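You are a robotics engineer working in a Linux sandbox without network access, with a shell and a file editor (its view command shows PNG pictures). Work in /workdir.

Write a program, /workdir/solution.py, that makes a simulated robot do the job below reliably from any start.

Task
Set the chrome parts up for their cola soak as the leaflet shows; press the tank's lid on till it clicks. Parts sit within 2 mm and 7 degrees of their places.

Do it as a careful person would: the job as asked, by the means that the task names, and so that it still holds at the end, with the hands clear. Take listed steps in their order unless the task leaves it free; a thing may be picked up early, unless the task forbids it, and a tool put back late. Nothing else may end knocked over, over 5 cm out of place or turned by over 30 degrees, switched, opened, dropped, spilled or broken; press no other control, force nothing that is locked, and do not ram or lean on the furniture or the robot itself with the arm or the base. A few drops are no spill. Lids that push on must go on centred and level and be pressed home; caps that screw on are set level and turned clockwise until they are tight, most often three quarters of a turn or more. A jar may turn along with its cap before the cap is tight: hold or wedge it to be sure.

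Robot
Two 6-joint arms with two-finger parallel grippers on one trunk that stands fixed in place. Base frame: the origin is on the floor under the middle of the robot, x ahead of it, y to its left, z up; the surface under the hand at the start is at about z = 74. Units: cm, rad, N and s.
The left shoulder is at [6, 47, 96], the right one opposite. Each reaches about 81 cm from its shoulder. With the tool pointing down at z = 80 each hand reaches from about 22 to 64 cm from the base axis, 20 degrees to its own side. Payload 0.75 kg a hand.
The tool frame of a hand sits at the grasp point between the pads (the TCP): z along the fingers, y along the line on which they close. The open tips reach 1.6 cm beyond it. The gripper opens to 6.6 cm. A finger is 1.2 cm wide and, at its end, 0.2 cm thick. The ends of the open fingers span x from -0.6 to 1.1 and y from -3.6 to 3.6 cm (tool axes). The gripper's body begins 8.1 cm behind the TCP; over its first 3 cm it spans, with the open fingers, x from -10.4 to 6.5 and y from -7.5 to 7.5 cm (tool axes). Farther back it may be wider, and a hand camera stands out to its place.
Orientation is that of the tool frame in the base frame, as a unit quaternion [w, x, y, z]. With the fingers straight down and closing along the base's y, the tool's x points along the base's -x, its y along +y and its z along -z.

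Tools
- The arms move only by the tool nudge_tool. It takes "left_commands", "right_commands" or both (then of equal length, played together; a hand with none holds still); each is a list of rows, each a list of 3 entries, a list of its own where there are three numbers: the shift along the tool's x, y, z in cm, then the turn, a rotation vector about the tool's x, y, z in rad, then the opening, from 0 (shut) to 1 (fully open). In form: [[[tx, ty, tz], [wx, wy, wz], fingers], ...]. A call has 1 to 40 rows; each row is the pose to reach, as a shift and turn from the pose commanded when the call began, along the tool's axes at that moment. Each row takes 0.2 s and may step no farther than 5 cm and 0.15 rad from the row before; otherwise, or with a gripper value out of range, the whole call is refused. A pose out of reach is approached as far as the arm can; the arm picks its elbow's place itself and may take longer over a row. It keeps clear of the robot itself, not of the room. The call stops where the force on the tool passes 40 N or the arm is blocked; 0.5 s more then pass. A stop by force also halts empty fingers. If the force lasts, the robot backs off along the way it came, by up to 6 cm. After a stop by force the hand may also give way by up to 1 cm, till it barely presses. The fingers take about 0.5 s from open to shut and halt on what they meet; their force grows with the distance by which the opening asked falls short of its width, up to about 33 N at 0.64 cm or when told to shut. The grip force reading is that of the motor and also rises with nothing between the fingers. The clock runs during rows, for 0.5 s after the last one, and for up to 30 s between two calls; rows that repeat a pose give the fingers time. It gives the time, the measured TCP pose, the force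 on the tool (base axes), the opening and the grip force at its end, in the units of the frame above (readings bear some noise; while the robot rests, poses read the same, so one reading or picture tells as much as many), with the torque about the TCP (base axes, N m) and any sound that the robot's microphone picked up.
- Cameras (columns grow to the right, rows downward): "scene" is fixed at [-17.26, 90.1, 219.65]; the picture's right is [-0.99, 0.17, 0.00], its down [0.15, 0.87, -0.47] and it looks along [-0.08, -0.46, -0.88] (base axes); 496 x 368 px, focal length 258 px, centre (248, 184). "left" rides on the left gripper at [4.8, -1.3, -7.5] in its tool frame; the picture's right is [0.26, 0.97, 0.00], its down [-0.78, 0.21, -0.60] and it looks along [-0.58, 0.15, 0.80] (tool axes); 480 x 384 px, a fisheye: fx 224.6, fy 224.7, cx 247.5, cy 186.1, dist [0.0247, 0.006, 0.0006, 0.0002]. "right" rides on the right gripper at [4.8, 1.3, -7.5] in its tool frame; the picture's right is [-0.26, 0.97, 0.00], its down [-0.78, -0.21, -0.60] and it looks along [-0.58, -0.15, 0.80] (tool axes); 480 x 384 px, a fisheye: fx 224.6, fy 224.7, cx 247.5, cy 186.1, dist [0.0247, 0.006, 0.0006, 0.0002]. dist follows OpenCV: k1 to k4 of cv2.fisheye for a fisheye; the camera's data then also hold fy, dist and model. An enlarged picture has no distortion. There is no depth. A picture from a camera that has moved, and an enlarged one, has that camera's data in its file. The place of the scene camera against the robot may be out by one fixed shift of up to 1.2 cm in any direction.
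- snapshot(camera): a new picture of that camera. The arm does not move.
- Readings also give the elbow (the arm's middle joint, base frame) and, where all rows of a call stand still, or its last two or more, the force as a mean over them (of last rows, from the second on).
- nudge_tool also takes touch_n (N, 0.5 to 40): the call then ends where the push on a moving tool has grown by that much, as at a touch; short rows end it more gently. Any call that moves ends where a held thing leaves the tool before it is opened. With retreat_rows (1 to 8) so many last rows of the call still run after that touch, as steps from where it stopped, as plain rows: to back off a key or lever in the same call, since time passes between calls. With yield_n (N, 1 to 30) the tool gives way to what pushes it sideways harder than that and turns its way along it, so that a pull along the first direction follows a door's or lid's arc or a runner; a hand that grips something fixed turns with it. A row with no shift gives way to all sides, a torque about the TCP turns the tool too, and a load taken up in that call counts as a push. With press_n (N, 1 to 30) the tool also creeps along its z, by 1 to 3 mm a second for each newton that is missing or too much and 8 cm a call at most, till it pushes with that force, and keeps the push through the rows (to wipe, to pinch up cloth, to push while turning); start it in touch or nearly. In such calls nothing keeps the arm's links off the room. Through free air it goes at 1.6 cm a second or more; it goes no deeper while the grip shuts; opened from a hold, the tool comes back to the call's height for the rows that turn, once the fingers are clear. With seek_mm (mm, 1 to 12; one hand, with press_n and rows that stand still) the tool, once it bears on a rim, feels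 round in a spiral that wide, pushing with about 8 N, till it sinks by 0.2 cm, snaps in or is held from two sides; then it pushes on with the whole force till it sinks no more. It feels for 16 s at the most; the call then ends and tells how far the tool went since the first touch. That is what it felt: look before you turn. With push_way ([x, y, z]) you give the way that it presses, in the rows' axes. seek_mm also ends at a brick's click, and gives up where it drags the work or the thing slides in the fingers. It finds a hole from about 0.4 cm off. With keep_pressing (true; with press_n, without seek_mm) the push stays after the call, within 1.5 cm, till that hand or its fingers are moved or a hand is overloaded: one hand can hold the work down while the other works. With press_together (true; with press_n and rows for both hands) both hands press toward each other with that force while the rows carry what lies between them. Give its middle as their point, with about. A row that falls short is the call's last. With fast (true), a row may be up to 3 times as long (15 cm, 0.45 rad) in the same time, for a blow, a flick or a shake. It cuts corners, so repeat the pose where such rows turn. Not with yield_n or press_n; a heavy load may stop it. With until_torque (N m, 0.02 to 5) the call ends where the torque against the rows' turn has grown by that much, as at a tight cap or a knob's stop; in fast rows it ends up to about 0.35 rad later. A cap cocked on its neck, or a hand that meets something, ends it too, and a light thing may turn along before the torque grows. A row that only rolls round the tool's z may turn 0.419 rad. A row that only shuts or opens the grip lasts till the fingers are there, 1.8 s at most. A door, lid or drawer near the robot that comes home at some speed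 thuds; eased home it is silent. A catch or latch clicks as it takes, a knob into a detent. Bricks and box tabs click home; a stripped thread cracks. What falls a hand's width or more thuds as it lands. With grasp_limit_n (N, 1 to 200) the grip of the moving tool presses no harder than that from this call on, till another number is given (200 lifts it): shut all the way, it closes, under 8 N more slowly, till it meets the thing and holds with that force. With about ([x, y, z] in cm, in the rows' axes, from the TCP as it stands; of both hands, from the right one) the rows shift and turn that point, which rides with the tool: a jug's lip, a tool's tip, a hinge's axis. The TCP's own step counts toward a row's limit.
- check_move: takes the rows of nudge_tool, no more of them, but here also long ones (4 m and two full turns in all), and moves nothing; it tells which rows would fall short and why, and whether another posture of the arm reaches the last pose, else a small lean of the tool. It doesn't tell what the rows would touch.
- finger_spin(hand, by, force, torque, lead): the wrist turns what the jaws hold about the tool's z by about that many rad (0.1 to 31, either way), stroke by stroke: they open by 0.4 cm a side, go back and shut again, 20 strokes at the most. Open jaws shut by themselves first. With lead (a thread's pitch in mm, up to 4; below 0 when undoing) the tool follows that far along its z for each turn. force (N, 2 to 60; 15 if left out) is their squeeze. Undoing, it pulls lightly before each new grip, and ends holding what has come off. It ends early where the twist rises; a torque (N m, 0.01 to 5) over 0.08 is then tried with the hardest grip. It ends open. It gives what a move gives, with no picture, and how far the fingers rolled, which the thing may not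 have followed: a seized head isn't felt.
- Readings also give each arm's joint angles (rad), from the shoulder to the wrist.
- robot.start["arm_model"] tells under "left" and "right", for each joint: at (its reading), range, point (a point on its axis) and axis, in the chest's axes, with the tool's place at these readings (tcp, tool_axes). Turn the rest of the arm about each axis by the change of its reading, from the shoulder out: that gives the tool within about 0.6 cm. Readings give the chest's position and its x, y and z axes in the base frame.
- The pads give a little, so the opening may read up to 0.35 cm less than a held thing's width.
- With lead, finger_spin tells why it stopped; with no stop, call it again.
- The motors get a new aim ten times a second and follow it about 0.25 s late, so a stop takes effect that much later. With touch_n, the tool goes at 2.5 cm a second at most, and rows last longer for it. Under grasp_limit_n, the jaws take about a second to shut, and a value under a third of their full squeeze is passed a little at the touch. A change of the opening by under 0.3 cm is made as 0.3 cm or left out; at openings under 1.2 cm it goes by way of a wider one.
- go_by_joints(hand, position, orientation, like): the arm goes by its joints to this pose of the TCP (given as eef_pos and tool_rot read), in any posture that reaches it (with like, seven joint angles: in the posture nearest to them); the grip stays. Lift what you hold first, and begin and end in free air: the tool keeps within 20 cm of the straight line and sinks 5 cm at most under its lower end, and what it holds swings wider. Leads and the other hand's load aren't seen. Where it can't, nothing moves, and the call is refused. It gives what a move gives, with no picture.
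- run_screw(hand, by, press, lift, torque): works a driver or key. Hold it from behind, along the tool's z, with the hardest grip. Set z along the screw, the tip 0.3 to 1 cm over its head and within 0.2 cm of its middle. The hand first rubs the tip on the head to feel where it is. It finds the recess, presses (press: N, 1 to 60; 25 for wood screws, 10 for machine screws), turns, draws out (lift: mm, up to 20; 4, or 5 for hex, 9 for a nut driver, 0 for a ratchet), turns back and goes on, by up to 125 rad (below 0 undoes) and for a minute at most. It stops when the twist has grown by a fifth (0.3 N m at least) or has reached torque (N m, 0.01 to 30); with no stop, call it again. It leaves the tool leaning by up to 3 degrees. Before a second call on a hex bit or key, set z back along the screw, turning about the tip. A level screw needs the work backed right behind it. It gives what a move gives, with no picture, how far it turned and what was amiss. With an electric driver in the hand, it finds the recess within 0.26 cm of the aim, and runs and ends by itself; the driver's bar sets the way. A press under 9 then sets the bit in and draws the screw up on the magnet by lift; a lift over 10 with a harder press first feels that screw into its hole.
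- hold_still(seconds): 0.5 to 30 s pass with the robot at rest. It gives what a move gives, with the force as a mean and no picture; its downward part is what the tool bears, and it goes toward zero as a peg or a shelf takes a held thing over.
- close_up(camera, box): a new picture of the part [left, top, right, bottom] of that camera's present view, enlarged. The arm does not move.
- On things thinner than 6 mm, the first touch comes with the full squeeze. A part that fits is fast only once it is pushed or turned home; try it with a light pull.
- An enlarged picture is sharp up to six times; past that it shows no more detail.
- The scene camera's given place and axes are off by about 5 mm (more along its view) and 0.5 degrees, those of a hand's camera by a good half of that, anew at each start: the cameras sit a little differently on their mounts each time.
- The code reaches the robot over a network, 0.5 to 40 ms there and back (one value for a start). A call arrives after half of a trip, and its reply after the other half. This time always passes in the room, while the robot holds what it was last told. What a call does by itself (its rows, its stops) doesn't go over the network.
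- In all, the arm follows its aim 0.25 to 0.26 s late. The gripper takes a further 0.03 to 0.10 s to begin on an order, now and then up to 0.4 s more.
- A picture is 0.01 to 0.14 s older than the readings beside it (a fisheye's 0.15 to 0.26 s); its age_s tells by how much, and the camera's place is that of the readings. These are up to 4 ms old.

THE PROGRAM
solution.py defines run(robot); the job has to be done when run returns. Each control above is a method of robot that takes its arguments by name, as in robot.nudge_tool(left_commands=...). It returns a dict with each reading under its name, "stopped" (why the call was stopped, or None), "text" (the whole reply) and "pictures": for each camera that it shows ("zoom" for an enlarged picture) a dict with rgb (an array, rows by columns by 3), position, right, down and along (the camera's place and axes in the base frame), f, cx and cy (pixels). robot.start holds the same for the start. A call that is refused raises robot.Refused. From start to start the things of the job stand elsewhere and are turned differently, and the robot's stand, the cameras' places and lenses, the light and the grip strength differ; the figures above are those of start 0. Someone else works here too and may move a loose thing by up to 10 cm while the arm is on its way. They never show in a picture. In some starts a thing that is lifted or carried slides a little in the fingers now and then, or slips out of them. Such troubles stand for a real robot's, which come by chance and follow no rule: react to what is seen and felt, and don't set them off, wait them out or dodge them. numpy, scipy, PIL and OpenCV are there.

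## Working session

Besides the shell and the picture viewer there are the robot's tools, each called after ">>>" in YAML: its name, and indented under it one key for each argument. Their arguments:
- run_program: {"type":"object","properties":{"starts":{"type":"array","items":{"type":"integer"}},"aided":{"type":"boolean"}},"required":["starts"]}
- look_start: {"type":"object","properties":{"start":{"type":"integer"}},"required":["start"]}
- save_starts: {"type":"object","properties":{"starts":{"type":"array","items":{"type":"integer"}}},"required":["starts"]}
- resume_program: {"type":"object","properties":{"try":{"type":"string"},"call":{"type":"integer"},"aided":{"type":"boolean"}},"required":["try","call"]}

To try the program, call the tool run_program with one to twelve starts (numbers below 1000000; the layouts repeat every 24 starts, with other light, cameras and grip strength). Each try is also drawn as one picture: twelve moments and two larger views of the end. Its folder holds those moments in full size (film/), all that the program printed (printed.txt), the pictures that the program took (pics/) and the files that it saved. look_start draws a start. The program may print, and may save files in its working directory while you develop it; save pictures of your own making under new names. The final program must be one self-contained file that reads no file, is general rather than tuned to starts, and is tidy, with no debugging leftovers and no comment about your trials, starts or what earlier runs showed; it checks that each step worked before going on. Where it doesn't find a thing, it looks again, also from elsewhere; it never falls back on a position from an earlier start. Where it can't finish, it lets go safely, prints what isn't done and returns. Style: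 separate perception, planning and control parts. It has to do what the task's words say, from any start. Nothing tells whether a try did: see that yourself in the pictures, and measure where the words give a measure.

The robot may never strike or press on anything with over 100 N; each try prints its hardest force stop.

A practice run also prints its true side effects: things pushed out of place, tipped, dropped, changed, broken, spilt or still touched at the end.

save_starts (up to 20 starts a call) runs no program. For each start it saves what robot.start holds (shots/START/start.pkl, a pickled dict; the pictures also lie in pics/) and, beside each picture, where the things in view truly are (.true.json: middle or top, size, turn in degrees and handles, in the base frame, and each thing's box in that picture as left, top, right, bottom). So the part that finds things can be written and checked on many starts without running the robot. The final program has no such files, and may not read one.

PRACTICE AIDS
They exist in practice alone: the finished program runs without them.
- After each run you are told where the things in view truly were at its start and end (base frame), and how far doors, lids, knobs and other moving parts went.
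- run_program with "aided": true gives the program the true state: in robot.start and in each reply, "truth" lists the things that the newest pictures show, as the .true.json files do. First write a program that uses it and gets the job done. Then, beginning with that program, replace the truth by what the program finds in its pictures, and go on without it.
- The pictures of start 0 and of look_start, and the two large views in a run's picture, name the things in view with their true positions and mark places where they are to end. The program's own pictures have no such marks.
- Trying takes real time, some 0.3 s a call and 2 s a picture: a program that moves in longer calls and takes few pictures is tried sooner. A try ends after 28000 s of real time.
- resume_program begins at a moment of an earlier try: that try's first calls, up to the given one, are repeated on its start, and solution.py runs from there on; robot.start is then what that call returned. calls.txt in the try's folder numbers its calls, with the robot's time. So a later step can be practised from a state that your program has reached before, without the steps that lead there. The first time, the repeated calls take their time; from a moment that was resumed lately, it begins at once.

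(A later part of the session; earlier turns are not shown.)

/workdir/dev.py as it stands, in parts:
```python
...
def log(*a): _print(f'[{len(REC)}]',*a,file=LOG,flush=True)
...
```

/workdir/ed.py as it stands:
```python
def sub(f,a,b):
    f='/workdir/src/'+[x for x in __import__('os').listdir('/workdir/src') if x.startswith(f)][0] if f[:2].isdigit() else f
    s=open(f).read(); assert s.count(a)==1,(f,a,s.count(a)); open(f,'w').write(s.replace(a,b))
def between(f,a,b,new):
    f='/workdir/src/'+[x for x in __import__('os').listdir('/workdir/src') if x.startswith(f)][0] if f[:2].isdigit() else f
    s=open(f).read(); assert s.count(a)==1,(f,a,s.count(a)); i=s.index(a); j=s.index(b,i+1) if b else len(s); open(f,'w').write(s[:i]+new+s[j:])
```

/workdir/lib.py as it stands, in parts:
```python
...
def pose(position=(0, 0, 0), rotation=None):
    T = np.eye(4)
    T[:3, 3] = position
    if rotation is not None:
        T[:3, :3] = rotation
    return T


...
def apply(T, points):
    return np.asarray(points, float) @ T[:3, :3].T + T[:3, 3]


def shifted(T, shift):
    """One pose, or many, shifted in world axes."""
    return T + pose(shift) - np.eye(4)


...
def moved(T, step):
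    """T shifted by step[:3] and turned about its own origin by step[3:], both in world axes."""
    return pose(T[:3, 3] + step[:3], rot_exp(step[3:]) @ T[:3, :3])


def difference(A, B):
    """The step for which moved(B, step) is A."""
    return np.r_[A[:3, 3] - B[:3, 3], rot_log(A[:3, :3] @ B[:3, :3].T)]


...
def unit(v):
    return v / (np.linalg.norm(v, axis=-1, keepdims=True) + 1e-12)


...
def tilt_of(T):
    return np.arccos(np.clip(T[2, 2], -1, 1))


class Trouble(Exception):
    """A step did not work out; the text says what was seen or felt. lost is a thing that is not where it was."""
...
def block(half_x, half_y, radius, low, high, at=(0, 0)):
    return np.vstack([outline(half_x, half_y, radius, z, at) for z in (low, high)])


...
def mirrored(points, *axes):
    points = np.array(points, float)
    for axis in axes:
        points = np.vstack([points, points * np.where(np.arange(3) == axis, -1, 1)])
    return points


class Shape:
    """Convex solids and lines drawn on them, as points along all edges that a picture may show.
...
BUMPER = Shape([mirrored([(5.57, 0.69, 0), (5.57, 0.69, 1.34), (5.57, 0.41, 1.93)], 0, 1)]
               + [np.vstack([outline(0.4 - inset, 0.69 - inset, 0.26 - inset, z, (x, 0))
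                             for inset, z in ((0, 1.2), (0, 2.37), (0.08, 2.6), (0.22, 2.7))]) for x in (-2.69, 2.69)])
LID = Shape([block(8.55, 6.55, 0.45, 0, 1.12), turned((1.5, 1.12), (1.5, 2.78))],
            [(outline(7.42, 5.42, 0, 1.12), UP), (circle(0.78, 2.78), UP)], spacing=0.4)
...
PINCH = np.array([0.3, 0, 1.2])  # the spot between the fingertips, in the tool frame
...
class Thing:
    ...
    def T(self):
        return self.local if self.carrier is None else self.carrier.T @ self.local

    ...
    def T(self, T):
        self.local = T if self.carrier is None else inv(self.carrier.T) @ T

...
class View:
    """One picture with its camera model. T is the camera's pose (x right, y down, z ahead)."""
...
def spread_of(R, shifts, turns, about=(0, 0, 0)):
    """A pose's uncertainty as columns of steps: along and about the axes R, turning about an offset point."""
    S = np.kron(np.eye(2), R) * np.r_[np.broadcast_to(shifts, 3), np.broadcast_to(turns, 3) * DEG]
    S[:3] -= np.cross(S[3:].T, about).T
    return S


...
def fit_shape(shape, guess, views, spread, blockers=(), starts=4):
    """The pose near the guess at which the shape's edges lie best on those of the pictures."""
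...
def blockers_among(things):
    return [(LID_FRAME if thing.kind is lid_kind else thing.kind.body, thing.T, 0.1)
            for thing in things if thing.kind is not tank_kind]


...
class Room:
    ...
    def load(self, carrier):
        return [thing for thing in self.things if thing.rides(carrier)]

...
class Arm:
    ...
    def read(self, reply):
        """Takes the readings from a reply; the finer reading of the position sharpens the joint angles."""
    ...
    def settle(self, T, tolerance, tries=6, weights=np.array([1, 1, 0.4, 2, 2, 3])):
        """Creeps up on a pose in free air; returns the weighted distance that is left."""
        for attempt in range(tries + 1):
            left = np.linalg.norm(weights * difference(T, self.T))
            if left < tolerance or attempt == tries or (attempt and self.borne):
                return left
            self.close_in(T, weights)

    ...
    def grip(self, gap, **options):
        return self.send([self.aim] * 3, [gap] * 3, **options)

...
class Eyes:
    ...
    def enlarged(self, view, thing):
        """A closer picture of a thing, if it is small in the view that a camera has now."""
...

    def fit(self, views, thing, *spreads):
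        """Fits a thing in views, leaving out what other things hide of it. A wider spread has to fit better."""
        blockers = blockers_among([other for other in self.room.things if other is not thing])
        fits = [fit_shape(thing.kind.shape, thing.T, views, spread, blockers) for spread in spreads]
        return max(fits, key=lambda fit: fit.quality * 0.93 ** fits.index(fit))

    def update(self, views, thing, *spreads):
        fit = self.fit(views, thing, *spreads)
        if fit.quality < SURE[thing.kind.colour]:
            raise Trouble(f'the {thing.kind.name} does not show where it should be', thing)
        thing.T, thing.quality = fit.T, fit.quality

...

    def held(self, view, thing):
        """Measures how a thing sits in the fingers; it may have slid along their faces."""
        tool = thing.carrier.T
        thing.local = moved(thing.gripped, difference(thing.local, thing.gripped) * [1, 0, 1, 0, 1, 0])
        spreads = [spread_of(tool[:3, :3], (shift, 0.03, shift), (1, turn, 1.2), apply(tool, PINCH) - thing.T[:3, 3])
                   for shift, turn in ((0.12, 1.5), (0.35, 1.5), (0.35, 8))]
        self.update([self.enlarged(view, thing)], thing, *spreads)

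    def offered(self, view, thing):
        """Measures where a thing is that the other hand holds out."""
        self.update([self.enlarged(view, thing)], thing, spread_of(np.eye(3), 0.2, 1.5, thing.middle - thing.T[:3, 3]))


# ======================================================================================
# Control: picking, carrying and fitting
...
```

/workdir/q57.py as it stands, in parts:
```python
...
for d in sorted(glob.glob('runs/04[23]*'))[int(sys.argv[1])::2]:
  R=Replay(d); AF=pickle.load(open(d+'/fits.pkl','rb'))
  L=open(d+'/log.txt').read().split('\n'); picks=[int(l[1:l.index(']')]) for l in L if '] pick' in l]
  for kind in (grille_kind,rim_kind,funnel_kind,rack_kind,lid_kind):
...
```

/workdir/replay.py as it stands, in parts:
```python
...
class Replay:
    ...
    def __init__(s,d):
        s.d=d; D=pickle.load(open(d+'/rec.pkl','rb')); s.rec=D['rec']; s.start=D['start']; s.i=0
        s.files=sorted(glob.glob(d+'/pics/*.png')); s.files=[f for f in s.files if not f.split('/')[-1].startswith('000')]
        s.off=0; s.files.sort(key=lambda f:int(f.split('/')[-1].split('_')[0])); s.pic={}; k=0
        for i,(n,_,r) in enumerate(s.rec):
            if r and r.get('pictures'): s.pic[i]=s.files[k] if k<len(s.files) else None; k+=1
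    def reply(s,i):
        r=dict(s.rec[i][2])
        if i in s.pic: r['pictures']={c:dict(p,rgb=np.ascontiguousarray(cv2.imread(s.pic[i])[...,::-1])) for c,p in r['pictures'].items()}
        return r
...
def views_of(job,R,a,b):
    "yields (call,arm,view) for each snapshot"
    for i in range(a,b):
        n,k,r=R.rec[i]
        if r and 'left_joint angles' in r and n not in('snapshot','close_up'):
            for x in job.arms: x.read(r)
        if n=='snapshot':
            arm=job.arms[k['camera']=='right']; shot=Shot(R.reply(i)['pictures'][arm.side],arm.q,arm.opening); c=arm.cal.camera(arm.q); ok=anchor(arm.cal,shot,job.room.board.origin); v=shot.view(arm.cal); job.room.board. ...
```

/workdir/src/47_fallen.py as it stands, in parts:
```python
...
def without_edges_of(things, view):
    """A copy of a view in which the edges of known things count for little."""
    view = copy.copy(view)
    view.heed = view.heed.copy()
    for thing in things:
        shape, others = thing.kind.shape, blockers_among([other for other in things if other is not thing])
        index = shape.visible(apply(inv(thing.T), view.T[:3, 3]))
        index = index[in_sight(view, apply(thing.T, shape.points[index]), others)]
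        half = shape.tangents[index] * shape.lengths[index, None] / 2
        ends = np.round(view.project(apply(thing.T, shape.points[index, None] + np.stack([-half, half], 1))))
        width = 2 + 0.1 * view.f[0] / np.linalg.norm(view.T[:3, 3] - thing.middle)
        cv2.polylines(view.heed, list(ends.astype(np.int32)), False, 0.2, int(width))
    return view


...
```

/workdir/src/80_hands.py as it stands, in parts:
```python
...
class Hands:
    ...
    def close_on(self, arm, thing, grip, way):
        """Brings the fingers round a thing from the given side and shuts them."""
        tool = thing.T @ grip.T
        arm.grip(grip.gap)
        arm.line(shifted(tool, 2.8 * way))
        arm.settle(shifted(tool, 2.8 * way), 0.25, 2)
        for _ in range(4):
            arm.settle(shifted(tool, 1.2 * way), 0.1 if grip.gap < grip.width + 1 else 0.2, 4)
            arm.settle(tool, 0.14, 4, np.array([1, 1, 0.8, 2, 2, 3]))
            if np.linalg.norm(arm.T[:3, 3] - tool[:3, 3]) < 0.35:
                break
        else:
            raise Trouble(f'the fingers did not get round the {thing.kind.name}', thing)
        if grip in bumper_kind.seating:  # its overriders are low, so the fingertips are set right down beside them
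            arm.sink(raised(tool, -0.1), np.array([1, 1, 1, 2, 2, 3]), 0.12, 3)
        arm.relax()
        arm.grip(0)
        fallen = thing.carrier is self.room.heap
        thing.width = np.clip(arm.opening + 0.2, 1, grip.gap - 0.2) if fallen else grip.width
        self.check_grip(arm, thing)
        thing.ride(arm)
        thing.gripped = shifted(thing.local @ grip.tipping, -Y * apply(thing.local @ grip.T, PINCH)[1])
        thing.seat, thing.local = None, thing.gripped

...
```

View /workdir/v/a.jpg

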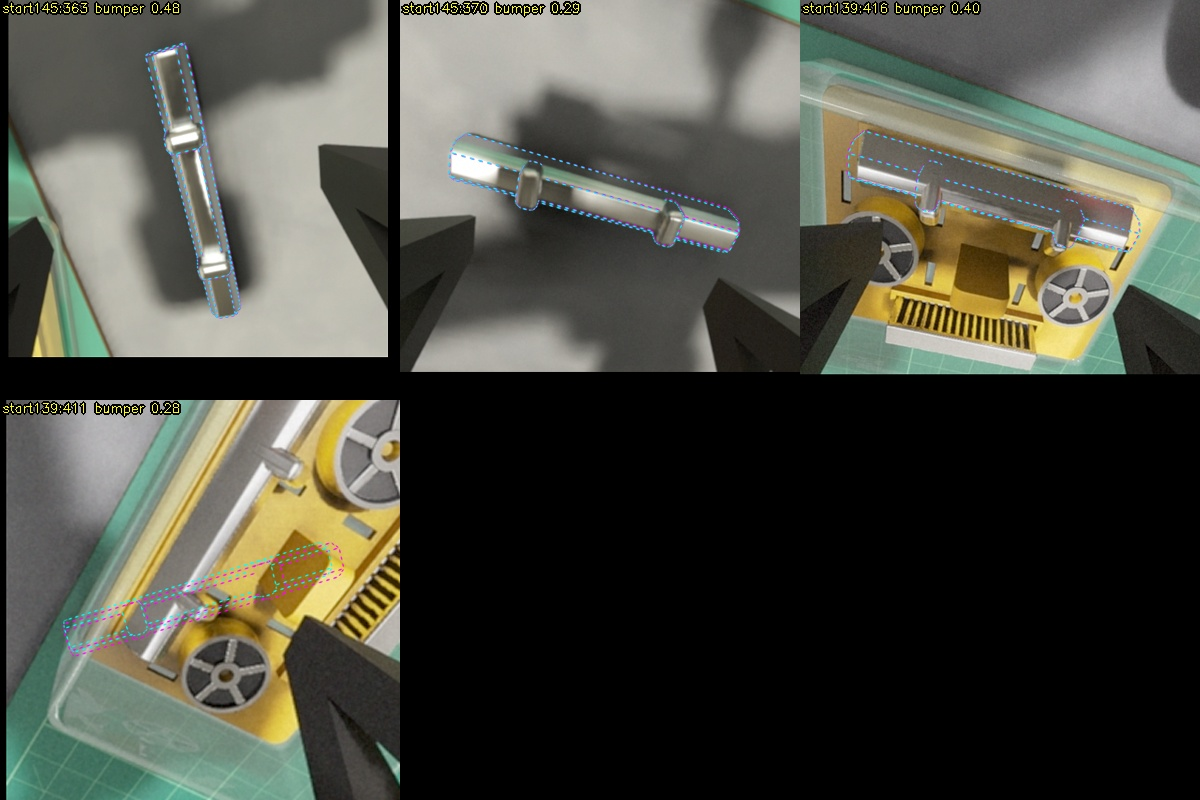

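```bash
cd /workdir; cat > q58.py <<'E'
import sys,re,cv2,numpy as np,pickle,glob,copy
from replay import *
sol=BUMPER.solids
def crease(z,y): return [(np.array([(-5.57,s*y,z),(5.57,s*y,z)]),unit(np.array([0,s,.2]))) for s in(1,-1)]
B=Shape(sol,crease(1.34,.69)); out=[]
for d in sorted(glob.glob('runs/04[123]*')):
    R=Replay(d); FF=[f for f in pickle.load(open(d+'/fits.pkl','rb')) if f['name']=='bumper']
    L=open(d+'/log.txt').read(); seen=set()
    for f in FF:
        n=f['n']
        if n in seen or f'[{n}] fit tank' in L: continue
        seen.add(n)
        i=max(k for k in R.pic if k<n and (R.rec[k][0]=='close_up')==f['zoom']); pic=list(R.reply(i)['pictures'].values())[0]; v=View(pic,f['cam'])
        bl=[(getattr(lib,s),T,m) for s,T,m in f['blockers']]
        try: a,b=[fit_shape(s,f['guess'],[v],f['spread'],bl) for s in(BUMPER,B)]
        except Trouble: continue
        out.append((a.quality,b.quality,np.linalg.norm(difference(a.T,b.T)[:3]),tilt_of(f['T'])))
o=np.array(out); print(len(o)); print(np.percentile(o[:,:3],[0,5,25,50,75,95,100],axis=0).round(3)); print(o[o[:,3]>.5].round(2))
E
python3 q58.py; grep -n "shape" src/45_detect.py src/47_fallen.py src/40_find.py | cut -c1-170; grep -n "BUMPER\b" src/*.py | cut -c1-140
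```

```text
139
[[0.01 0.01 0.  ]
 [0.25 0.29 0.  ]
 [0.38 0.38 0.01]
 [0.47 0.47 0.01]
 [0.53 0.53 0.03]
 [0.6  0.61 0.1 ]
 [0.64 0.65 0.28]]
[[0.49 0.44 0.06 1.67]
 [0.47 0.44 0.05 1.67]
 [0.41 0.34 0.01 1.64]
 [0.56 0.57 0.02 0.9 ]
 [0.49 0.38 0.28 1.59]
 [0.39 0.32 0.   1.6 ]]
src/45_detect.py:10:def clearest_views(views, shape, T, count):
src/45_detect.py:11:    """The views that show most of a shape at a pose."""
src/45_detect.py:12:    points = apply(T, shape.points[::4])
src/45_detect.py:17:def chrome_share(views, shape, T):
src/45_detect.py:18:    """How much of a shape's top is without colour in the views, as chrome is that mirrors the ceiling."""
src/45_detect.py:19:    facing = shape.face_normals @ T[2, :3]
src/45_detect.py:20:    points = apply(T, shape.face_points[facing > facing.max() - 0.15])
src/45_detect.py:46:    fit = fit_shape(kind.coarse, T, views, ground_spread(board, kind, T, 0.2, 15 / kind.body.radius), starts=2)
src/47_fallen.py:9:    height, width = view.rgb.shape[:2]
src/47_fallen.py:35:    spot = ndimage.gaussian_filter((shown / seen).reshape(x.shape), kind.body.radius / 0.8).argmax()
src/47_fallen.py:44:        shape, others = thing.kind.shape, blockers_among([other for other in things if other is not thing])
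src/47_fallen.py:45:        index = shape.visible(apply(inv(thing.T), view.T[:3, 3]))
src/47_fallen.py:46:        index = index[in_sight(view, apply(thing.T, shape.points[index]), others)]
src/47_fallen.py:47:        half = shape.tangents[index] * shape.lengths[index, None] / 2
src/47_fallen.py:48:        ends = np.round(view.project(apply(thing.T, shape.points[index, None] + np.stack([-half, half], 1))))
src/47_fallen.py:74:            covered = cv2.fillConvexPoly(np.zeros(x.shape, np.uint8), cv2.convexHull(cells), 1, shift=4)
src/47_fallen.py:81:        cells = np.clip((points - self.corner) / self.CELL + 0.5, 0, np.subtract(self.distances.shape, 1)).astype(int)
src/47_fallen.py:92:        shape = LID_FRAME if kind is lid_kind else kind.body
src/47_fallen.py:93:        faces = self.rng.choice(len(shape.face_points), 120, False, shape.face_areas[:, 0] / shape.face_areas.sum())
src/47_fallen.py:94:        self.faces = shape.face_points[faces], shape.face_normals[faces]
src/47_fallen.py:95:        shape = kind.shape
src/47_fallen.py:96:        edges = self.rng.choice(len(shape.points), 120, False, shape.lengths / shape.lengths.sum())
src/47_fallen.py:97:        self.edges = shape.points[edges], shape.tangents[edges], shape.first[edges], shape.second[edges]
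src/47_fallen.py:98:        self.sharp = shape.sharp[edges]
src/47_fallen.py:190:        fit = fit_shape(kind.shape, T, views, spread_of(T[:3, :3], 0.2, turns, T[:3, :3] @ body.middle),
src/40_find.py:18:    height, width = view.rgb.shape[:2]
src/40_find.py:20:    seen = in_sight(view, apply(view.T, 30 * view.rays(uv.reshape(-1, 2)))).reshape(uv.shape[:2])
src/40_find.py:44:    field = np.zeros(rise.shape + (2,), np.float32)
src/40_find.py:88:        shape, rest = kind.coarse, raised(resting(kind.body, rest), lift)
src/40_find.py:89:        index = shape.visible(apply(inv(rest), [0.01, 0.02, 40]))
src/40_find.py:90:        points, tangents = apply(rest, shape.points[index]), shape.tangents[index] @ rest[:3, :3].T
src/40_find.py:94:        weights = shape.lengths[index] * np.hypot(tangents[:, 0], tangents[:, 1])
src/40_find.py:101:        scores = np.zeros((len(yaws),) + allowed[window].shape, np.float32)
src/40_find.py:124:        points = np.dstack([x, y, np.full(x.shape, BOARD_Z)]).reshape(-1, 3)
src/40_find.py:130:        votes = np.sign(votes).reshape(x.shape)
src/40_find.py:155:    def astride(self, shape, T):
src/40_find.py:156:        """Whether a shape lies across the board's edge, or nearly."""
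src/40_find.py:157:        x, y, _ = apply(T, shape.corners).T
src/40_find.py:160:    def surfaced(self, shape, T):
src/40_find.py:161:        """T, raised if the shape lies in the ground there."""
src/40_find.py:162:        x, y, z = apply(T, shape.corners).T
src/40_find.py:165:    def rested(self, shape, T):
src/40_find.py:166:        """T lowered and tilted till the shape rests on the ground, over the board's edge as the case may be."""
src/40_find.py:167:        points = apply(T, np.vstack([shape.corners, shape.points]))
src/40_find.py:168:        arms = points[:, :2] - apply(T, shape.middle)[:2]
src/40_find.py:175:            foot = np.r_[apply(T, shape.middle)[:2], points[:, 2].min()]
src/20_shapes.py:122:BUMPER = Shape([mirrored([(5.57, 0.69, 0), (5.57, 0.69, 1.34), (5.57, 0.41, 1.93)], 0, 1)]
src/25_kinds.py:101:bumper_kind = Kind('bumper', BUMPER, 'grey', np.pi, rests=[ON_SIDE],
```

```bash
cd /workdir; python3 - <<'E'
import pickle,numpy as np
O=sum([pickle.load(open(f'v/q57_{k}.pkl','rb')) for k in(0,1)],[])
for k in 'grille','rim','funnel','rack','lid':
  for pen in(.96,.93):
    b=[max(enumerate(r[k]),key=lambda e:e[1][0]*pen**e[0]) for r in O if k in r and r['t']==0]; e=np.array([x[1][1] for x in b])
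    print(k,pen,np.bincount([x[0] for x in b],minlength=3),(np.sqrt((e**2).mean(0))*np.r_[10,10,10,57,57,57]).round(2))
E
```

```text
grille 0.96 [72  0  0] [0.13 0.1  0.25 0.18 0.18 0.13]
grille 0.93 [72  0  0] [0.13 0.1  0.25 0.18 0.18 0.13]
rim 0.96 [72  0  0] [0.06 0.07 0.11 0.15 0.12 0.02]
rim 0.93 [72  0  0] [0.06 0.07 0.11 0.15 0.12 0.02]
funnel 0.96 [66  0  0] [0.18 0.12 0.05 0.15 0.22 0.02]
funnel 0.93 [66  0  0] [0.18 0.12 0.05 0.15 0.22 0.02]
rack 0.96 [56  0  0] [0.11 0.14 0.58 0.22 0.16 0.1 ]
rack 0.93 [56  0  0] [0.11 0.14 0.58 0.22 0.16 0.1 ]
lid 0.96 [69  0  0] [0.12 0.14 0.46 0.29 0.28 0.64]
lid 0.93 [69  0  0] [0.12 0.14 0.46 0.29 0.28 0.64]
```

```bash
cd /workdir; cp -r src src_bak10; cat ed.py; python3 - <<'E'
from ed import *
sub('20',"""LID = Shape([block(8.55, 6.55""","""HELD_BUMPER = Shape(BUMPER.solids, [(mirrored([(5.57, 0.69 * side, 1.34)], 0), unit(np.array([0, side, 0.2])))
                                    for side in (1, -1)])  # seen from the hand, the crease along its side shows too
LID = Shape([block(8.55, 6.55""")
between('75',"    def fit(self, views","    def update(",'''    def fit(self, views, thing, *spreads):
        """Fits a thing in views, leaving out what other things hide of it. A wider spread has to fit better."""
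        blockers = blockers_among([other for other in self.room.things if other is not thing])
        shape, trust = thing.kind.shape, 0.93
        if thing.carrier in self.arms:
            shape, trust = (HELD_BUMPER, 0.88) if thing.kind is bumper_kind else (shape, 0.96)
        fits = [fit_shape(shape, thing.T, views, spread, blockers) for spread in spreads]
        return max(fits, key=lambda fit: fit.quality * trust ** fits.index(fit))

''')
between('75',"    def held(self","    def offered(",'''    def held(self, view, thing):
        """Measures how a thing sits in the fingers: as it was gripped, or slid along their faces."""
        tool, closer = thing.carrier.T, [self.enlarged(view, thing)]
        slide = difference(thing.local, thing.gripped) * [1, 0, 1, 0, 1, 0]
        thing.local = thing.gripped
        spreads = [spread_of(tool[:3, :3], (shift, 0.03, shift), (1, turn, 1.2), apply(tool, PINCH) - thing.T[:3, 3])
                   for shift, turn in ((0.12, 1.5), (0.35, 1.5), (0.35, 8))]
        unmoved = self.fit(closer, thing, spreads[0])
        thing.local = moved(thing.gripped, slide)
        self.update(closer, thing, *spreads)
        if unmoved.quality * 0.96 > thing.quality:
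            thing.T = unmoved.T

''')
between('80',"        for _ in range(4):\n            arm.settle(shifted(tool, 1.2","        else:\n            raise Trouble(f'the fingers did not",'''        for aside in (0, 0, 0.2, -0.2, 0):  # where a fingertip lands on the thing, the hand tries a little to each side
            tool = thing.T @ grip.T @ pose(aside * Y)
            arm.settle(shifted(tool, 1.2 * way), 0.1 if grip.gap < grip.width + 1 else 0.2, 4)
            arm.settle(tool, 0.14, 4, np.array([1, 1, 0.8, 2, 2, 3]))
            if np.linalg.norm(arm.T[:3, 3] - tool[:3, 3]) < 0.35:
                break
''')
E
sed -n 40,66p src/80_hands.py; awk 'length>120{print FILENAME":"FNR": "$0}' src/*.py
```

```text
def sub(f,a,b):
    f='/workdir/src/'+[x for x in __import__('os').listdir('/workdir/src') if x.startswith(f)][0] if f[:2].isdigit() else f
    s=open(f).read(); assert s.count(a)==1,(f,a,s.count(a)); open(f,'w').write(s.replace(a,b))
def between(f,a,b,new):
    f='/workdir/src/'+[x for x in __import__('os').listdir('/workdir/src') if x.startswith(f)][0] if f[:2].isdigit() else f
    s=open(f).read(); assert s.count(a)==1,(f,a,s.count(a)); i=s.index(a); j=s.index(b,i+1) if b else len(s); open(f,'w').write(s[:i]+new+s[j:])
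        _, arm, tool = viewpoint(self.arms, thing, earlier, lift)
        self.travel(arm, tool)
        return self.eyes.view(arm)

    def check_grip(self, arm, thing):
        if not max(0.4 * thing.width, thing.width - 0.65) < arm.opening < thing.width + 0.45:
            raise Trouble(f'the fingers stand at {arm.opening:.1f} cm and do not hold the {thing.kind.name}', thing)

    def close_on(self, arm, thing, grip, way):
        """Brings the fingers round a thing from the given side and shuts them."""
        tool = thing.T @ grip.T
        arm.grip(grip.gap)
        arm.line(shifted(tool, 2.8 * way))
        arm.settle(shifted(tool, 2.8 * way), 0.25, 2)
        for aside in (0, 0, 0.2, -0.2, 0):  # where a fingertip lands on the thing, the hand tries a little to each side
            tool = thing.T @ grip.T @ pose(aside * Y)
            arm.settle(shifted(tool, 1.2 * way), 0.1 if grip.gap < grip.width + 1 else 0.2, 4)
            arm.settle(tool, 0.14, 4, np.array([1, 1, 0.8, 2, 2, 3]))
            if np.linalg.norm(arm.T[:3, 3] - tool[:3, 3]) < 0.35:
                break
        else:
            raise Trouble(f'the fingers did not get round the {thing.kind.name}', thing)
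        if grip in bumper_kind.seating:  # its overriders are low, so the fingertips are set right down beside them
            arm.sink(raised(tool, -0.1), np.array([1, 1, 1, 2, 2, 3]), 0.12, 3)
        arm.relax()
        arm.grip(0)
        fallen = thing.carrier is self.room.heap
src/25_kinds.py:22:         """A form of this grip for cramped places: barely open and leaning, so that the thing tips as the fingers shut."""
src/25_kinds.py:44:     for x, roll in itertools.product({grille_kind: (-2.9, -1.5, 0, 1.5, 2.9), bumper_kind: (-4.6, -2.7, 0, 2.7, 4.6)}.get(kind, ()),
src/25_kinds.py:89:                  + [grip for x in (-8.02, 8.02) for y in (-3, 0) for grip in pinches((x, y, 4.8), X, -UP, 0.33, cost=0.4)])
src/25_kinds.py:100:                    + [grip.leaning(angle) for grip in pinches((0, 0, 2.3), Y, -UP, 1.2, (-13, 0, 13)) for angle in (7, 13)])
src/35_fit.py:133:         fit = Fit(moved(guess, spread @ z), quality, edges.lengths.sum(), spread @ np.linalg.cholesky(np.linalg.inv(info)))
src/45_detect.py:28:     rings = np.array([np.c_[r * np.cos(angles), r * np.sin(angles), np.full(80, 0.85)] for r in (0.75, 0.95, 1.15, 1.35)])
src/45_detect.py:68:             fit = max((fit_in_survey(overhead.views, board, kind, guess) for guess in guesses), key=lambda fit: fit.quality)
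src/47_fallen.py:162:         poses = self.placed(Rotation.random(8000, self.rng).as_matrix(), self.centre + self.rng.uniform(-1, 1, (8000, 3)) * [9, 9, 5])
src/50_kin.py:61:     allowed = (lift < 1.15) & (abs(elbow - 1.7) < 1.15) & (abs(twist) < 2.2) & (abs(bend - 1.2) < 0.9) & (abs(roll) < 2.9)
src/50_kin.py:62:     excess = [(1.02 - elbow) / 0.26, abs(twist) / 1.5, (0.8 - bend) / 0.5, (bend - 1.85) / 0.25, (abs(roll) - 2.6) / 0.3]
src/60_room.py:45:         if self.above_ground(fingers) < 0.08 or self.above_ground(wrist) < 0.8 or self.outside(np.r_[fingers, wrist]) < 0:
src/65_plan.py:150:             picks = [Access(room, arm, thing, thing.T @ thing.kind.turns, True, thing.kind.seating).costs.min(1)[:, None]
src/65_plan.py:169:                                     for x in np.arange(6.5, 12, 1.6) for y in range(-14, 15, 2) for yaw in (-12, 0, 12)])
src/65_plan.py:180:                     or gap_between(footprint, station, thing.kind.body, thing.T) < (2.8 if thing.kind in SLOTTED else 1.5)]
src/65_plan.py:209:                        for yaw in np.arange(0, 6.28, 30 * DEG)[:1 if rest[2, 2] > 0.9 and not thing.kind.period else None]])
src/65_plan.py:250:     for arm, back, height, along in itertools.product(arms, (0, 4, 8, 12), (13.8, 16.8), (-7, 0, 7) if earlier else [0]):
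src/75_eyes.py:143:         """Sharpens the tank's pose by the rack, which shows through the lid's window. The lid may have drawn it along."""
```

```bash
cd /workdir; cat src/10_geometry.py; sed -n 138,170p src/20_shapes.py; cat src/30_view.py src/40_find.py
```

```text
"""Sets chrome parts up for a cola soak: rack into the tank, rims, grille and bumper onto the
rack, lid pressed on, funnel into the lid.

Lengths are in cm and angles in rad. Poses are 4 x 4 matrices in the world frame, which is tied to
the grid printed on the project board and lies close to the robot's base frame.
"""
import copy
import itertools

import cv2
import numpy as np
from scipy import ndimage
from scipy.optimize import linprog
from scipy.spatial import ConvexHull
from scipy.spatial.transform import Rotation

# ======================================================================================
# Geometry
# ======================================================================================

UP = np.array([0.0, 0.0, 1.0])
DEG = np.pi / 180


def rot_x(a):
    c, s = np.cos(a), np.sin(a)
    return np.array([[1, 0, 0], [0, c, -s], [0, s, c]])


def rot_y(a):
    c, s = np.cos(a), np.sin(a)
    return np.array([[c, 0, s], [0, 1, 0], [-s, 0, c]])


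def rot_z(a):
    c, s = np.cos(a), np.sin(a)
    return np.array([[c, -s, 0], [s, c, 0], [0, 0, 1]])


def rot_exp(vector):
    return cv2.Rodrigues(np.asarray(vector, float))[0]


def rot_log(matrix):
    return Rotation.from_matrix(matrix).as_rotvec()


def pose(position=(0, 0, 0), rotation=None):
    T = np.eye(4)
    T[:3, 3] = position
    if rotation is not None:
        T[:3, :3] = rotation
    return T


def inv(T):
    return pose(-T[:3, :3].T @ T[:3, 3], T[:3, :3].T)


def apply(T, points):
    return np.asarray(points, float) @ T[:3, :3].T + T[:3, 3]


def shifted(T, shift):
    """One pose, or many, shifted in world axes."""
    return T + pose(shift) - np.eye(4)


def raised(T, height):
    return shifted(T, height * UP)


def moved(T, step):
    """T shifted by step[:3] and turned about its own origin by step[3:], both in world axes."""
    return pose(T[:3, 3] + step[:3], rot_exp(step[3:]) @ T[:3, :3])


def difference(A, B):
    """The step for which moved(B, step) is A."""
    return np.r_[A[:3, 3] - B[:3, 3], rot_log(A[:3, :3] @ B[:3, :3].T)]


def levelled(T, z):
    return pose((T[0, 3], T[1, 3], z), rot_z(yaw_of(T)))


def unit(v):
    return v / (np.linalg.norm(v, axis=-1, keepdims=True) + 1e-12)


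def wrap(a, period=2 * np.pi):
    return (a + period / 2) % period - period / 2


def yaw_of(T):
    return np.arctan2(T[1, 0], T[0, 0])


def tilt_of(T):
    return np.arccos(np.clip(T[2, 2], -1, 1))


class Trouble(Exception):
    """A step did not work out; the text says what was seen or felt. lost is a thing that is not where it was."""

    def __init__(self, text, lost=None):
        super().__init__(text)
        self.lost = lost

# The hand, in the tool frame. A finger's frame is shifted outward by half of the opening.
FINGERTIP = np.array([(-0.2, 0, 1.6), (0.8, 0, 1.6), (-0.2, 0.03, 1.6), (0.8, 0.03, 1.6),
                      (-1.87, 0.48, -3), (2.14, 0.48, -3), (-1.87, 1.61, -3), (1.88, 1.61, -3)])
OPEN_TIPS = Shape([(FINGERTIP + [0, 3.35, 0]) * [1, side, 1] for side in (1, -1)], contrast=0.3)
FINGER = Shape([np.vstack([FINGERTIP, [(x, 1.9, -3) for x in (-1.87, 1.88)], [(0.3, 0.15, 1.6)]]),
                np.vstack([block(2.0, 0.7, 0, -3, -3, (0.1, 1.2)), block(2.9, 1.0, 0, -8, -4.8, (0.05, 1.7))])],
               spacing=0.5)
WRIST = Shape([block(2.3, 7.5, 0, -10, -7.5), block(4.2, 2.4, 0, -13.5, -9, (-6.4, 0)),
               block(2.2, 2.7, 0, -10, -7.1, (4.5, 0)), block(3.6, 3.6, 0, -23, -10)], spacing=1.5)


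def hand_parts(tool, gap):
    """The hand's shapes with their poses; the second finger is the mirror image of the first."""
    return [(FINGER, tool @ pose((0, side * gap / 2, 0), np.diag([1, side, 1]))) for side in (1, -1)] + [(WRIST, tool)]


def resting(shape, rotation):
    """The pose in which a shape, turned so, stands on z = 0 with its middle over the origin."""
    return pose(-np.r_[(rotation @ shape.middle)[:2], (shape.corners @ rotation[2]).min()], rotation)


def gap_between(first, A, second, B):
    """About how far two shapes at the poses A and B are apart; below zero where they overlap."""
    apart = np.linalg.norm(apply(A, first.middle) - apply(B, second.middle)) - first.radius - second.radius
    if apart > 3:
        return apart
    return min(second.distance(apply(inv(B) @ A, first.probes)).min(),
               first.distance(apply(inv(A) @ B, second.probes)).min())


# ======================================================================================
# Perception: pictures and the board's grid
# ======================================================================================

class View:
    """One picture with its camera model. T is the camera's pose (x right, y down, z ahead)."""

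    def __init__(self, picture, T):
        self.rgb = picture['rgb']
        self.T = T
        self.f = np.array([picture['f'], picture.get('fy', picture['f'])], float)
        self.centre = np.array([picture['cx'], picture['cy']], float) - 0.5
        self.dist = np.array(picture['dist']) if picture.get('model') == 'fisheye' else None
        self.camera, self.blockers = None, []
        self.heed = np.ones(self.rgb.shape[:2], np.float32)
        self.features = None

    def _stretch(self, angle):
        k, a = self.dist, angle * angle
        return 1 + a * (k[0] + a * (k[1] + a * (k[2] + a * k[3])))

    def pixels(self, d):
        """Pixels of points given in the camera's frame."""
        if self.dist is None:
            return self.centre + self.f * d[..., :2] / np.maximum(d[..., 2:], 1e-3)
        radius = np.hypot(d[..., 0], d[..., 1]) + 1e-12
        angle = np.arctan2(radius, d[..., 2])
        return self.centre + self.f * d[..., :2] * (angle * self._stretch(angle) / radius)[..., None]

    def project(self, points):
        return self.pixels(apply(inv(self.T), points))

    def rays(self, uv):
        """Unit rays through pixels, in the camera's frame."""
        m = (np.asarray(uv, float) - self.centre) / self.f
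        if self.dist is None:
            return unit(np.concatenate([m, np.ones_like(m[..., :1])], -1))
        radius = np.linalg.norm(m, axis=-1) + 1e-12
        angle = radius
        for _ in range(6):
            angle = radius / self._stretch(angle)
        return np.concatenate([m * (np.sin(angle) / radius)[..., None], np.cos(angle)[..., None]], -1)

    def on_plane(self, uv, z):
        d = self.rays(uv) @ self.T[:3, :3].T
        return self.T[:3, 3] + d * ((z - self.T[2, 3]) / np.minimum(d[..., 2], -1e-3))[..., None]


def grid_strokes(view):
    """Points on thin bright lines over green: their rays, the planes through the lines, their strength."""
    image = view.rgb.astype(np.float32)
    soft = cv2.GaussianBlur(image, (0, 0), 2)
    green = (soft[..., 1] > 1.25 * soft[..., 0] + 3) & (soft[..., 1] > 1.05 * soft[..., 2]) & (soft[..., 1] > 18)
    green = cv2.erode(green.astype(np.uint8), np.ones((7, 7), np.uint8)) > 0
    light = cv2.GaussianBlur(np.log(image.sum(2) + 20), (0, 0), 1)
    green &= light - cv2.erode(light, np.ones((11, 11), np.uint8)) < 0.5  # sharp edges have a halo like a line
    gy, gx = np.gradient(light)
    (gxy, gxx), gyy = np.gradient(gx), np.gradient(gy, axis=0)
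    a, b = (cv2.GaussianBlur(g, (0, 0), 1.3) for g in ((gxx - gyy) / 2, gxy))
    angle = 0.5 * np.arctan2(-b, -a)
    nx, ny = np.cos(angle), np.sin(angle)
    bend = gxx * nx * nx + 2 * gxy * nx * ny + gyy * ny * ny
    t = -(gx * nx + gy * ny) / np.minimum(bend, -1e-6)
    keep = green & (bend < -0.006) & (np.hypot(a, b) > 0.0025) & (abs(t * nx) < 0.55) & (abs(t * ny) < 0.55)
    row, col = np.nonzero(keep)
    uv = np.stack([col + (t * nx)[keep], row + (t * ny)[keep]], 1)
    rays = view.rays(uv)
    planes = unit(np.cross(rays, view.rays(uv + np.stack([-ny[keep], nx[keep]], 1))))
    steep = rays @ view.T[2, :3] < -0.4
    return rays[steep], planes[steep], -bend[keep][steep]


def fit_grid(view, origin, rough):
    """The camera's pose as the board's grid shows it, with its information matrix, or None.

    origin is a crossing of two heavy lines. With rough, view.T may be several degrees and cm out."""
    rays, planes, strength = grid_strokes(view)
    if len(rays) < 150:
        return None
    R, p = view.T[:3, :3], view.T[:3, 3] - [origin[0], origin[1], BOARD_Z]
    for scale in (0.15, 0.1, 0.08, 0.06, 0.05, 0.05) if rough else (0.05,):
        normals = planes @ R.T
        along = (abs(normals[:, 1]) < abs(normals[:, 0])).astype(int)
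        error = normals[np.arange(len(along)), along]
        if rough:
            J, w = np.cross(normals, np.eye(3)[along]), 1 / (1 + (error / scale) ** 2) ** 2
            R = rot_exp(-np.linalg.solve(J.T @ (J * w[:, None]) + 0.5 * np.eye(3), J.T @ (w * error))) @ R
    keep = abs(error) < 0.15
    if keep.sum() < 100:
        return None
    rays, axis, strength = rays[keep], 1 - along[keep], strength[keep]
    index = np.arange(len(rays))

    d = rays @ R.T
    slope, w = -d[index, axis] / d[:, 2], d[:, 2] ** 4
    heights = p[2] + np.arange(-1, 1.01, 0.025) * (2.5 if rough else 0.7)
    waves = np.stack([np.exp(2j * np.pi * (np.outer(heights, slope[axis == k]) + p[k]) / GRID_PITCH) @ w[axis == k]
                      for k in (0, 1)], 1)
    best = abs(waves).sum(1).argmax()
    p = np.r_[p[:2] - np.angle(waves[best]) * GRID_PITCH / (2 * np.pi), heights[best]]

    for scale in np.geomspace(4, 0.5, 24):
        d = rays @ R.T
        reach = -p[2] / np.minimum(d[:, 2], -0.1)
        spot = (p + d * reach[:, None])[index, axis]
        G = np.eye(3)[axis]
        G[:, 2] = d[index, axis] * reach / p[2]
        per_cm = view.f[0] / reach / np.linalg.norm(G, axis=1)
        J = np.hstack([G, np.cross(d * reach[:, None], G)]) * per_cm[:, None]
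        error = wrap(spot, GRID_PITCH) * per_cm
        w = np.minimum(1, per_cm / 8) ** 2 / (1 + (error / scale) ** 2) ** 2
        info = J.T @ (J * w[:, None])
        step = -np.linalg.solve(info + np.diag([10, 10, 10, 2e4, 2e4, 2e4]), J.T @ (w * error))
        p, R = p + step[:3], rot_exp(step[3:]) @ R
    good = abs(error) < 1
    if (abs(error) < 0.4).mean() < 0.65 or min((good & (axis == k)).sum() for k in (0, 1)) < 50:
        return None

    for k in (0, 1) if rough else ():
        clear = good & (axis == k) & (per_cm > 5)
        line = np.round(spot[clear] / GRID_PITCH).astype(int) % 5
        weight = (strength / np.minimum(per_cm, 12))[clear]
        heavy = np.array([np.median(weight[line == n]) if (line == n).sum() > 10 else 0 for n in range(5)])
        if heavy.min() == 0 or heavy.max() < 1.2 * np.sort(heavy)[-2]:
            return None
        p[k] -= GRID_PITCH * ((heavy.argmax() + 2) % 5 - 2)
    return pose(p + [origin[0], origin[1], BOARD_Z], R), info


# ======================================================================================
# Perception: finding things
# ======================================================================================

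def colour_masks(rgb):
    """For each colour of the job, which pixels have it."""
    r, g, b = np.moveaxis(np.asarray(rgb, np.float32) + 4, -1, 0)
    green = (g > 1.22 * r) & (g > 1.03 * b)
    return dict(green=green, yellow=(r > 1.9 * b) & (g > 1.5 * b) & (r > 0.9 * g), red=(r > 1.7 * g) & (r > 1.7 * b),
                blue=(b > 1.15 * r) & (b > 1.1 * g), wood=(r > 1.05 * b) & (r > 0.97 * g) & (r < 1.7 * g),
                grey=~green & (np.maximum(r, g) < 1.45 * b) & (b < 1.45 * r), glass=g > 0.97 * r)


def sight_mask(view):
    """1 where a picture shows the room, 0 where it shows the hand or lies outside the lens's circle."""
    height, width = view.rgb.shape[:2]
    uv = np.dstack(np.meshgrid(np.arange(1.5, width, 4), np.arange(1.5, height, 4)))
    seen = in_sight(view, apply(view.T, 30 * view.rays(uv.reshape(-1, 2)))).reshape(uv.shape[:2])
    return cv2.resize(cv2.erode(seen.astype(np.float32), np.ones((3, 3))), (width, height))


def edge_directions(view, mask, faint):
    """A picture's edges as the cosine and sine of twice their bearing in the world.

    Edges within the board's green count for little, unless faint edges are looked for."""
    features = edge_features(view)
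    gx, gy = (cv2.Sobel(features, cv2.CV_32F, *order, scale=0.25) for order in ((1, 0), (0, 1)))
    a, b = (gx * gx - gy * gy).sum(2), 2 * (gx * gy).sum(2)
    rise = np.sqrt(np.hypot(a, b))
    row, col = np.nonzero(rise > 0.03)
    uv, angle = np.stack([col, row], 1), 0.5 * np.arctan2(b, a)[row, col]
    normal = np.stack([np.cos(angle), np.sin(angle)], 1)
    around = [ndimage.map_coordinates(rise, (uv + side * normal).T[::-1], order=1) for side in (1, -1)]
    peak = rise[row, col] >= np.maximum(*around)
    uv, normal, row, col = uv[peak], normal[peak], row[peak], col[peak]
    strength = view.heed[row, col] / (1 + ((0.07 if faint else 0.16) / rise[row, col]) ** 2)
    if not faint:
        green = colour_masks(cv2.blur(view.rgb, (2, 2)))['green'].astype(np.uint8)
        strength *= 1 - 0.75 * cv2.erode(green, np.ones((5, 5), np.uint8))[row, col]
    plane = np.cross(view.rays(uv), view.rays(uv + normal[:, ::-1] * [1, -1])) @ view.T[:3, :3].T
    bearing = 2 * np.arctan2(plane[:, 0], -plane[:, 1])
    field = np.zeros(rise.shape + (2,), np.float32)
    field[row, col] = np.stack([np.cos(bearing), np.sin(bearing)], 1) * (strength * (mask[row, col] > 0.9))[:, None]
    blur = np.clip(0.17 * view.f[0] / (view.T[2, 3] - BOARD_Z), 1.5, 6)
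    field = (cv2.GaussianBlur(field, (0, 0), blur) - cv2.GaussianBlur(field, (0, 0), 3.5 * blur)) * 3.2 * blur
    return field / np.maximum(1, np.linalg.norm(field, axis=2, keepdims=True))


class Overhead:
    """Several views merged as seen from above, at any height over the ground."""

    CELL = 0.25

    def __init__(self, views, board):
        self.views, self.masks = views, [sight_mask(view) for view in views]
        x, y = np.meshgrid(np.arange(20, board.near + 34, self.CELL),
                           np.arange(board.right - 6, board.left + 10, self.CELL), indexing='ij')
        self.spots = np.dstack([x, y, board.ground(x, y, 3)])
        self.edges = {faint: [edge_directions(view, mask, faint) for view, mask in zip(views, self.masks)]
                      for faint in (False, True)}
        self.colours = [colour_masks(cv2.blur(view.rgb, (2, 2))) for view in views]
        self.layers = {}

    def merge(self, images, height):
        points = (self.spots + height * UP).astype(np.float32)
        total = 0
        for view, mask, image in zip(self.views, self.masks, images):
            rays = points - view.T[:3, 3].astype(np.float32)
            uv = view.pixels(rays @ view.T[:3, :3].astype(np.float32)).astype(np.float32)
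            values = cv2.remap(np.dstack([np.atleast_3d(image) * mask[..., None], mask]), uv, None, cv2.INTER_LINEAR)
            total += values * np.clip(-unit(rays)[..., 2:] * 2.5 - 1.3, 0, 1)
        return total[..., :-1] / (total[..., -1:] + 0.25)

    def layer(self, level, faint):
        if (level, faint) not in self.layers:
            self.layers[level, faint] = self.merge(self.edges[faint], level * 0.5)
        return self.layers[level, faint]

    def coloured(self, colour, height):
        """The spots near which the colour shows at that height."""
        share = self.merge([masks[colour] for masks in self.colours], height)[..., 0]
        return ndimage.maximum_filter(ndimage.uniform_filter(share, 3), 11) > 0.3

    def matches(self, kind, rest, free, count, lift=0.0):
        """The best poses of a thing that rests in a given way, so high over the ground, among the free spots."""
        shape, rest = kind.coarse, raised(resting(kind.body, rest), lift)
        index = shape.visible(apply(inv(rest), [0.01, 0.02, 40]))
        points, tangents = apply(rest, shape.points[index]), shape.tangents[index] @ rest[:3, :3].T
        allowed = free & self.coloured(kind.colour, 0.8 * points[:, 2].max())
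        if not allowed.any():
            return []
        weights = shape.lengths[index] * np.hypot(tangents[:, 0], tangents[:, 1])
        levels = np.round(points[:, 2] / 0.5).astype(int)
        radius = np.hypot(points[:, 0], points[:, 1]).max()
        half = int(radius / self.CELL) + 2
        window = tuple(slice(max(0, cells.min() - half), cells.max() + half) for cells in np.nonzero(allowed))
        period = kind.period if abs(rest[2, 2]) > 0.99 else 2 * np.pi
        yaws = np.linspace(0, period, int(period * radius / 0.4) + 1, endpoint=False)
        scores = np.zeros((len(yaws),) + allowed[window].shape, np.float32)
        for score, yaw in zip(scores, yaws):
            cells = np.round(points @ rot_z(yaw).T / self.CELL).astype(int) + half
            bearing = 2 * (np.arctan2(tangents[:, 1], tangents[:, 0]) + yaw)
            for level in set(levels):
                layer = self.layer(level, kind.colour == 'glass')[window]
                for channel, part in enumerate((np.cos(bearing), np.sin(bearing))):
                    kernel = np.zeros((2 * half + 1,) * 2, np.float32)
                    np.add.at(kernel, (cells[:, 0], cells[:, 1]), part * weights * (levels == level) / weights.sum())
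                    score += cv2.filter2D(layer[..., channel], -1, kernel, borderType=cv2.BORDER_CONSTANT)
        best = scores.max(0) * allowed[window]
        peaks = np.argwhere((best == ndimage.maximum_filter(best, 9)) & (best > 0.08))
        peaks = sorted(map(tuple, peaks), key=lambda cell: -best[cell])[:count]
        return [pose(self.spots[window][i, j], rot_z(yaws[scores[:, i, j].argmax()])) @ rest for i, j in peaks]


class Board:
    """The green board's near and side edges, found in the views, and the height of the ground."""

    def __init__(self, views, origin):
        self.origin = origin
        x, y = np.meshgrid(origin[0] + np.arange(21, 69, GRID_PITCH), origin[1] + np.arange(-59, 60, GRID_PITCH),
                           indexing='ij')
        points = np.dstack([x, y, np.full(x.shape, BOARD_Z)]).reshape(-1, 3)
        votes = np.zeros(len(points))
        for view in views:
            seen = in_sight(view, points) & (unit(view.T[:3, 3] - points)[:, 2] > 0.5)
            green = colour_masks(sample(cv2.blur(view.rgb, (5, 5)), view.project(points[seen])[:, None])[:, 0])['green']
            votes[seen] += np.where(green, 1, -0.6)
        votes = np.sign(votes).reshape(x.shape)
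        near = np.cumsum(votes[::-1, abs(y[0]) < 25].sum(1))[::-1].argmax()
        right = np.convolve(votes[near:].sum(0), np.ones(int(BOARD_WIDTH / GRID_PITCH)), 'valid').argmax()
        self.near, self.right = x[near, 0] - GRID_PITCH / 2, y[0, right] - GRID_PITCH / 2
        self.left = self.right + BOARD_WIDTH

    def mute(self, view):
        """Keeps the board's own edges in a picture from being taken for those of a thing."""
        corners = np.array([(70, self.left), (self.near, self.left), (self.near, self.right), (70, self.right)])
        border = np.vstack([np.linspace(a, b, 80) for a, b in zip(corners, corners[1:])])
        for z in (BOARD_Z, TABLE_Z):
            points = np.c_[border, np.full(len(border), z)]
            shown = apply(inv(view.T), points)[:, 2] > 2
            widths = 2 + 0.08 * view.f[0] / np.linalg.norm(points - view.T[:3, 3], axis=1)
            uv = np.round(view.project(points)).astype(int).tolist()
            for k in np.nonzero(shown[1:] & shown[:-1])[0]:
                cv2.line(view.heed, uv[k], uv[k + 1], 0, int(widths[k]))

    def beyond(self, x, y):
        """How far a spot lies outside the board; below zero on it."""
        return np.maximum(self.near - x, np.maximum(y - self.left, self.right - y))

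    def ground(self, x, y, ramp=1e-3):
        return BOARD_Z + (TABLE_Z - BOARD_Z) * np.clip(self.beyond(x, y) / ramp, 0, 1)

    def astride(self, shape, T):
        """Whether a shape lies across the board's edge, or nearly."""
        x, y, _ = apply(T, shape.corners).T
        return np.ptp(np.sign(self.beyond(x, y) + [[-0.8], [0.8]])) > 0

    def surfaced(self, shape, T):
        """T, raised if the shape lies in the ground there."""
        x, y, z = apply(T, shape.corners).T
        return raised(T, max(0, (np.where(self.beyond(x, y) < -0.5, BOARD_Z, TABLE_Z) - z).max() - 0.1))

    def rested(self, shape, T):
        """T lowered and tilted till the shape rests on the ground, over the board's edge as the case may be."""
        points = apply(T, np.vstack([shape.corners, shape.points]))
        arms = points[:, :2] - apply(T, shape.middle)[:2]
        lifts = self.ground(points[:, 0], points[:, 1]) - points[:, 2]
        low = points[:, 2] < points[:, 2].min() + 0.7
        arms, lifts = arms[low], lifts[low]
        if np.ptp(self.ground(points[low, 0], points[low, 1])) > 0.3:
            plane = linprog([1, 0, 0], -np.c_[np.ones(len(arms)), arms], -lifts,
                            bounds=[(None, None), (-0.35, 0.35), (-0.35, 0.35)]).x
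            foot = np.r_[apply(T, shape.middle)[:2], points[:, 2].min()]
            return pose(foot + [0, 0, plane[0]], rot_exp([plane[2], -plane[1], 0])) @ shifted(T, -foot)
        return shifted(T, [0, 0, lifts.max()])
```

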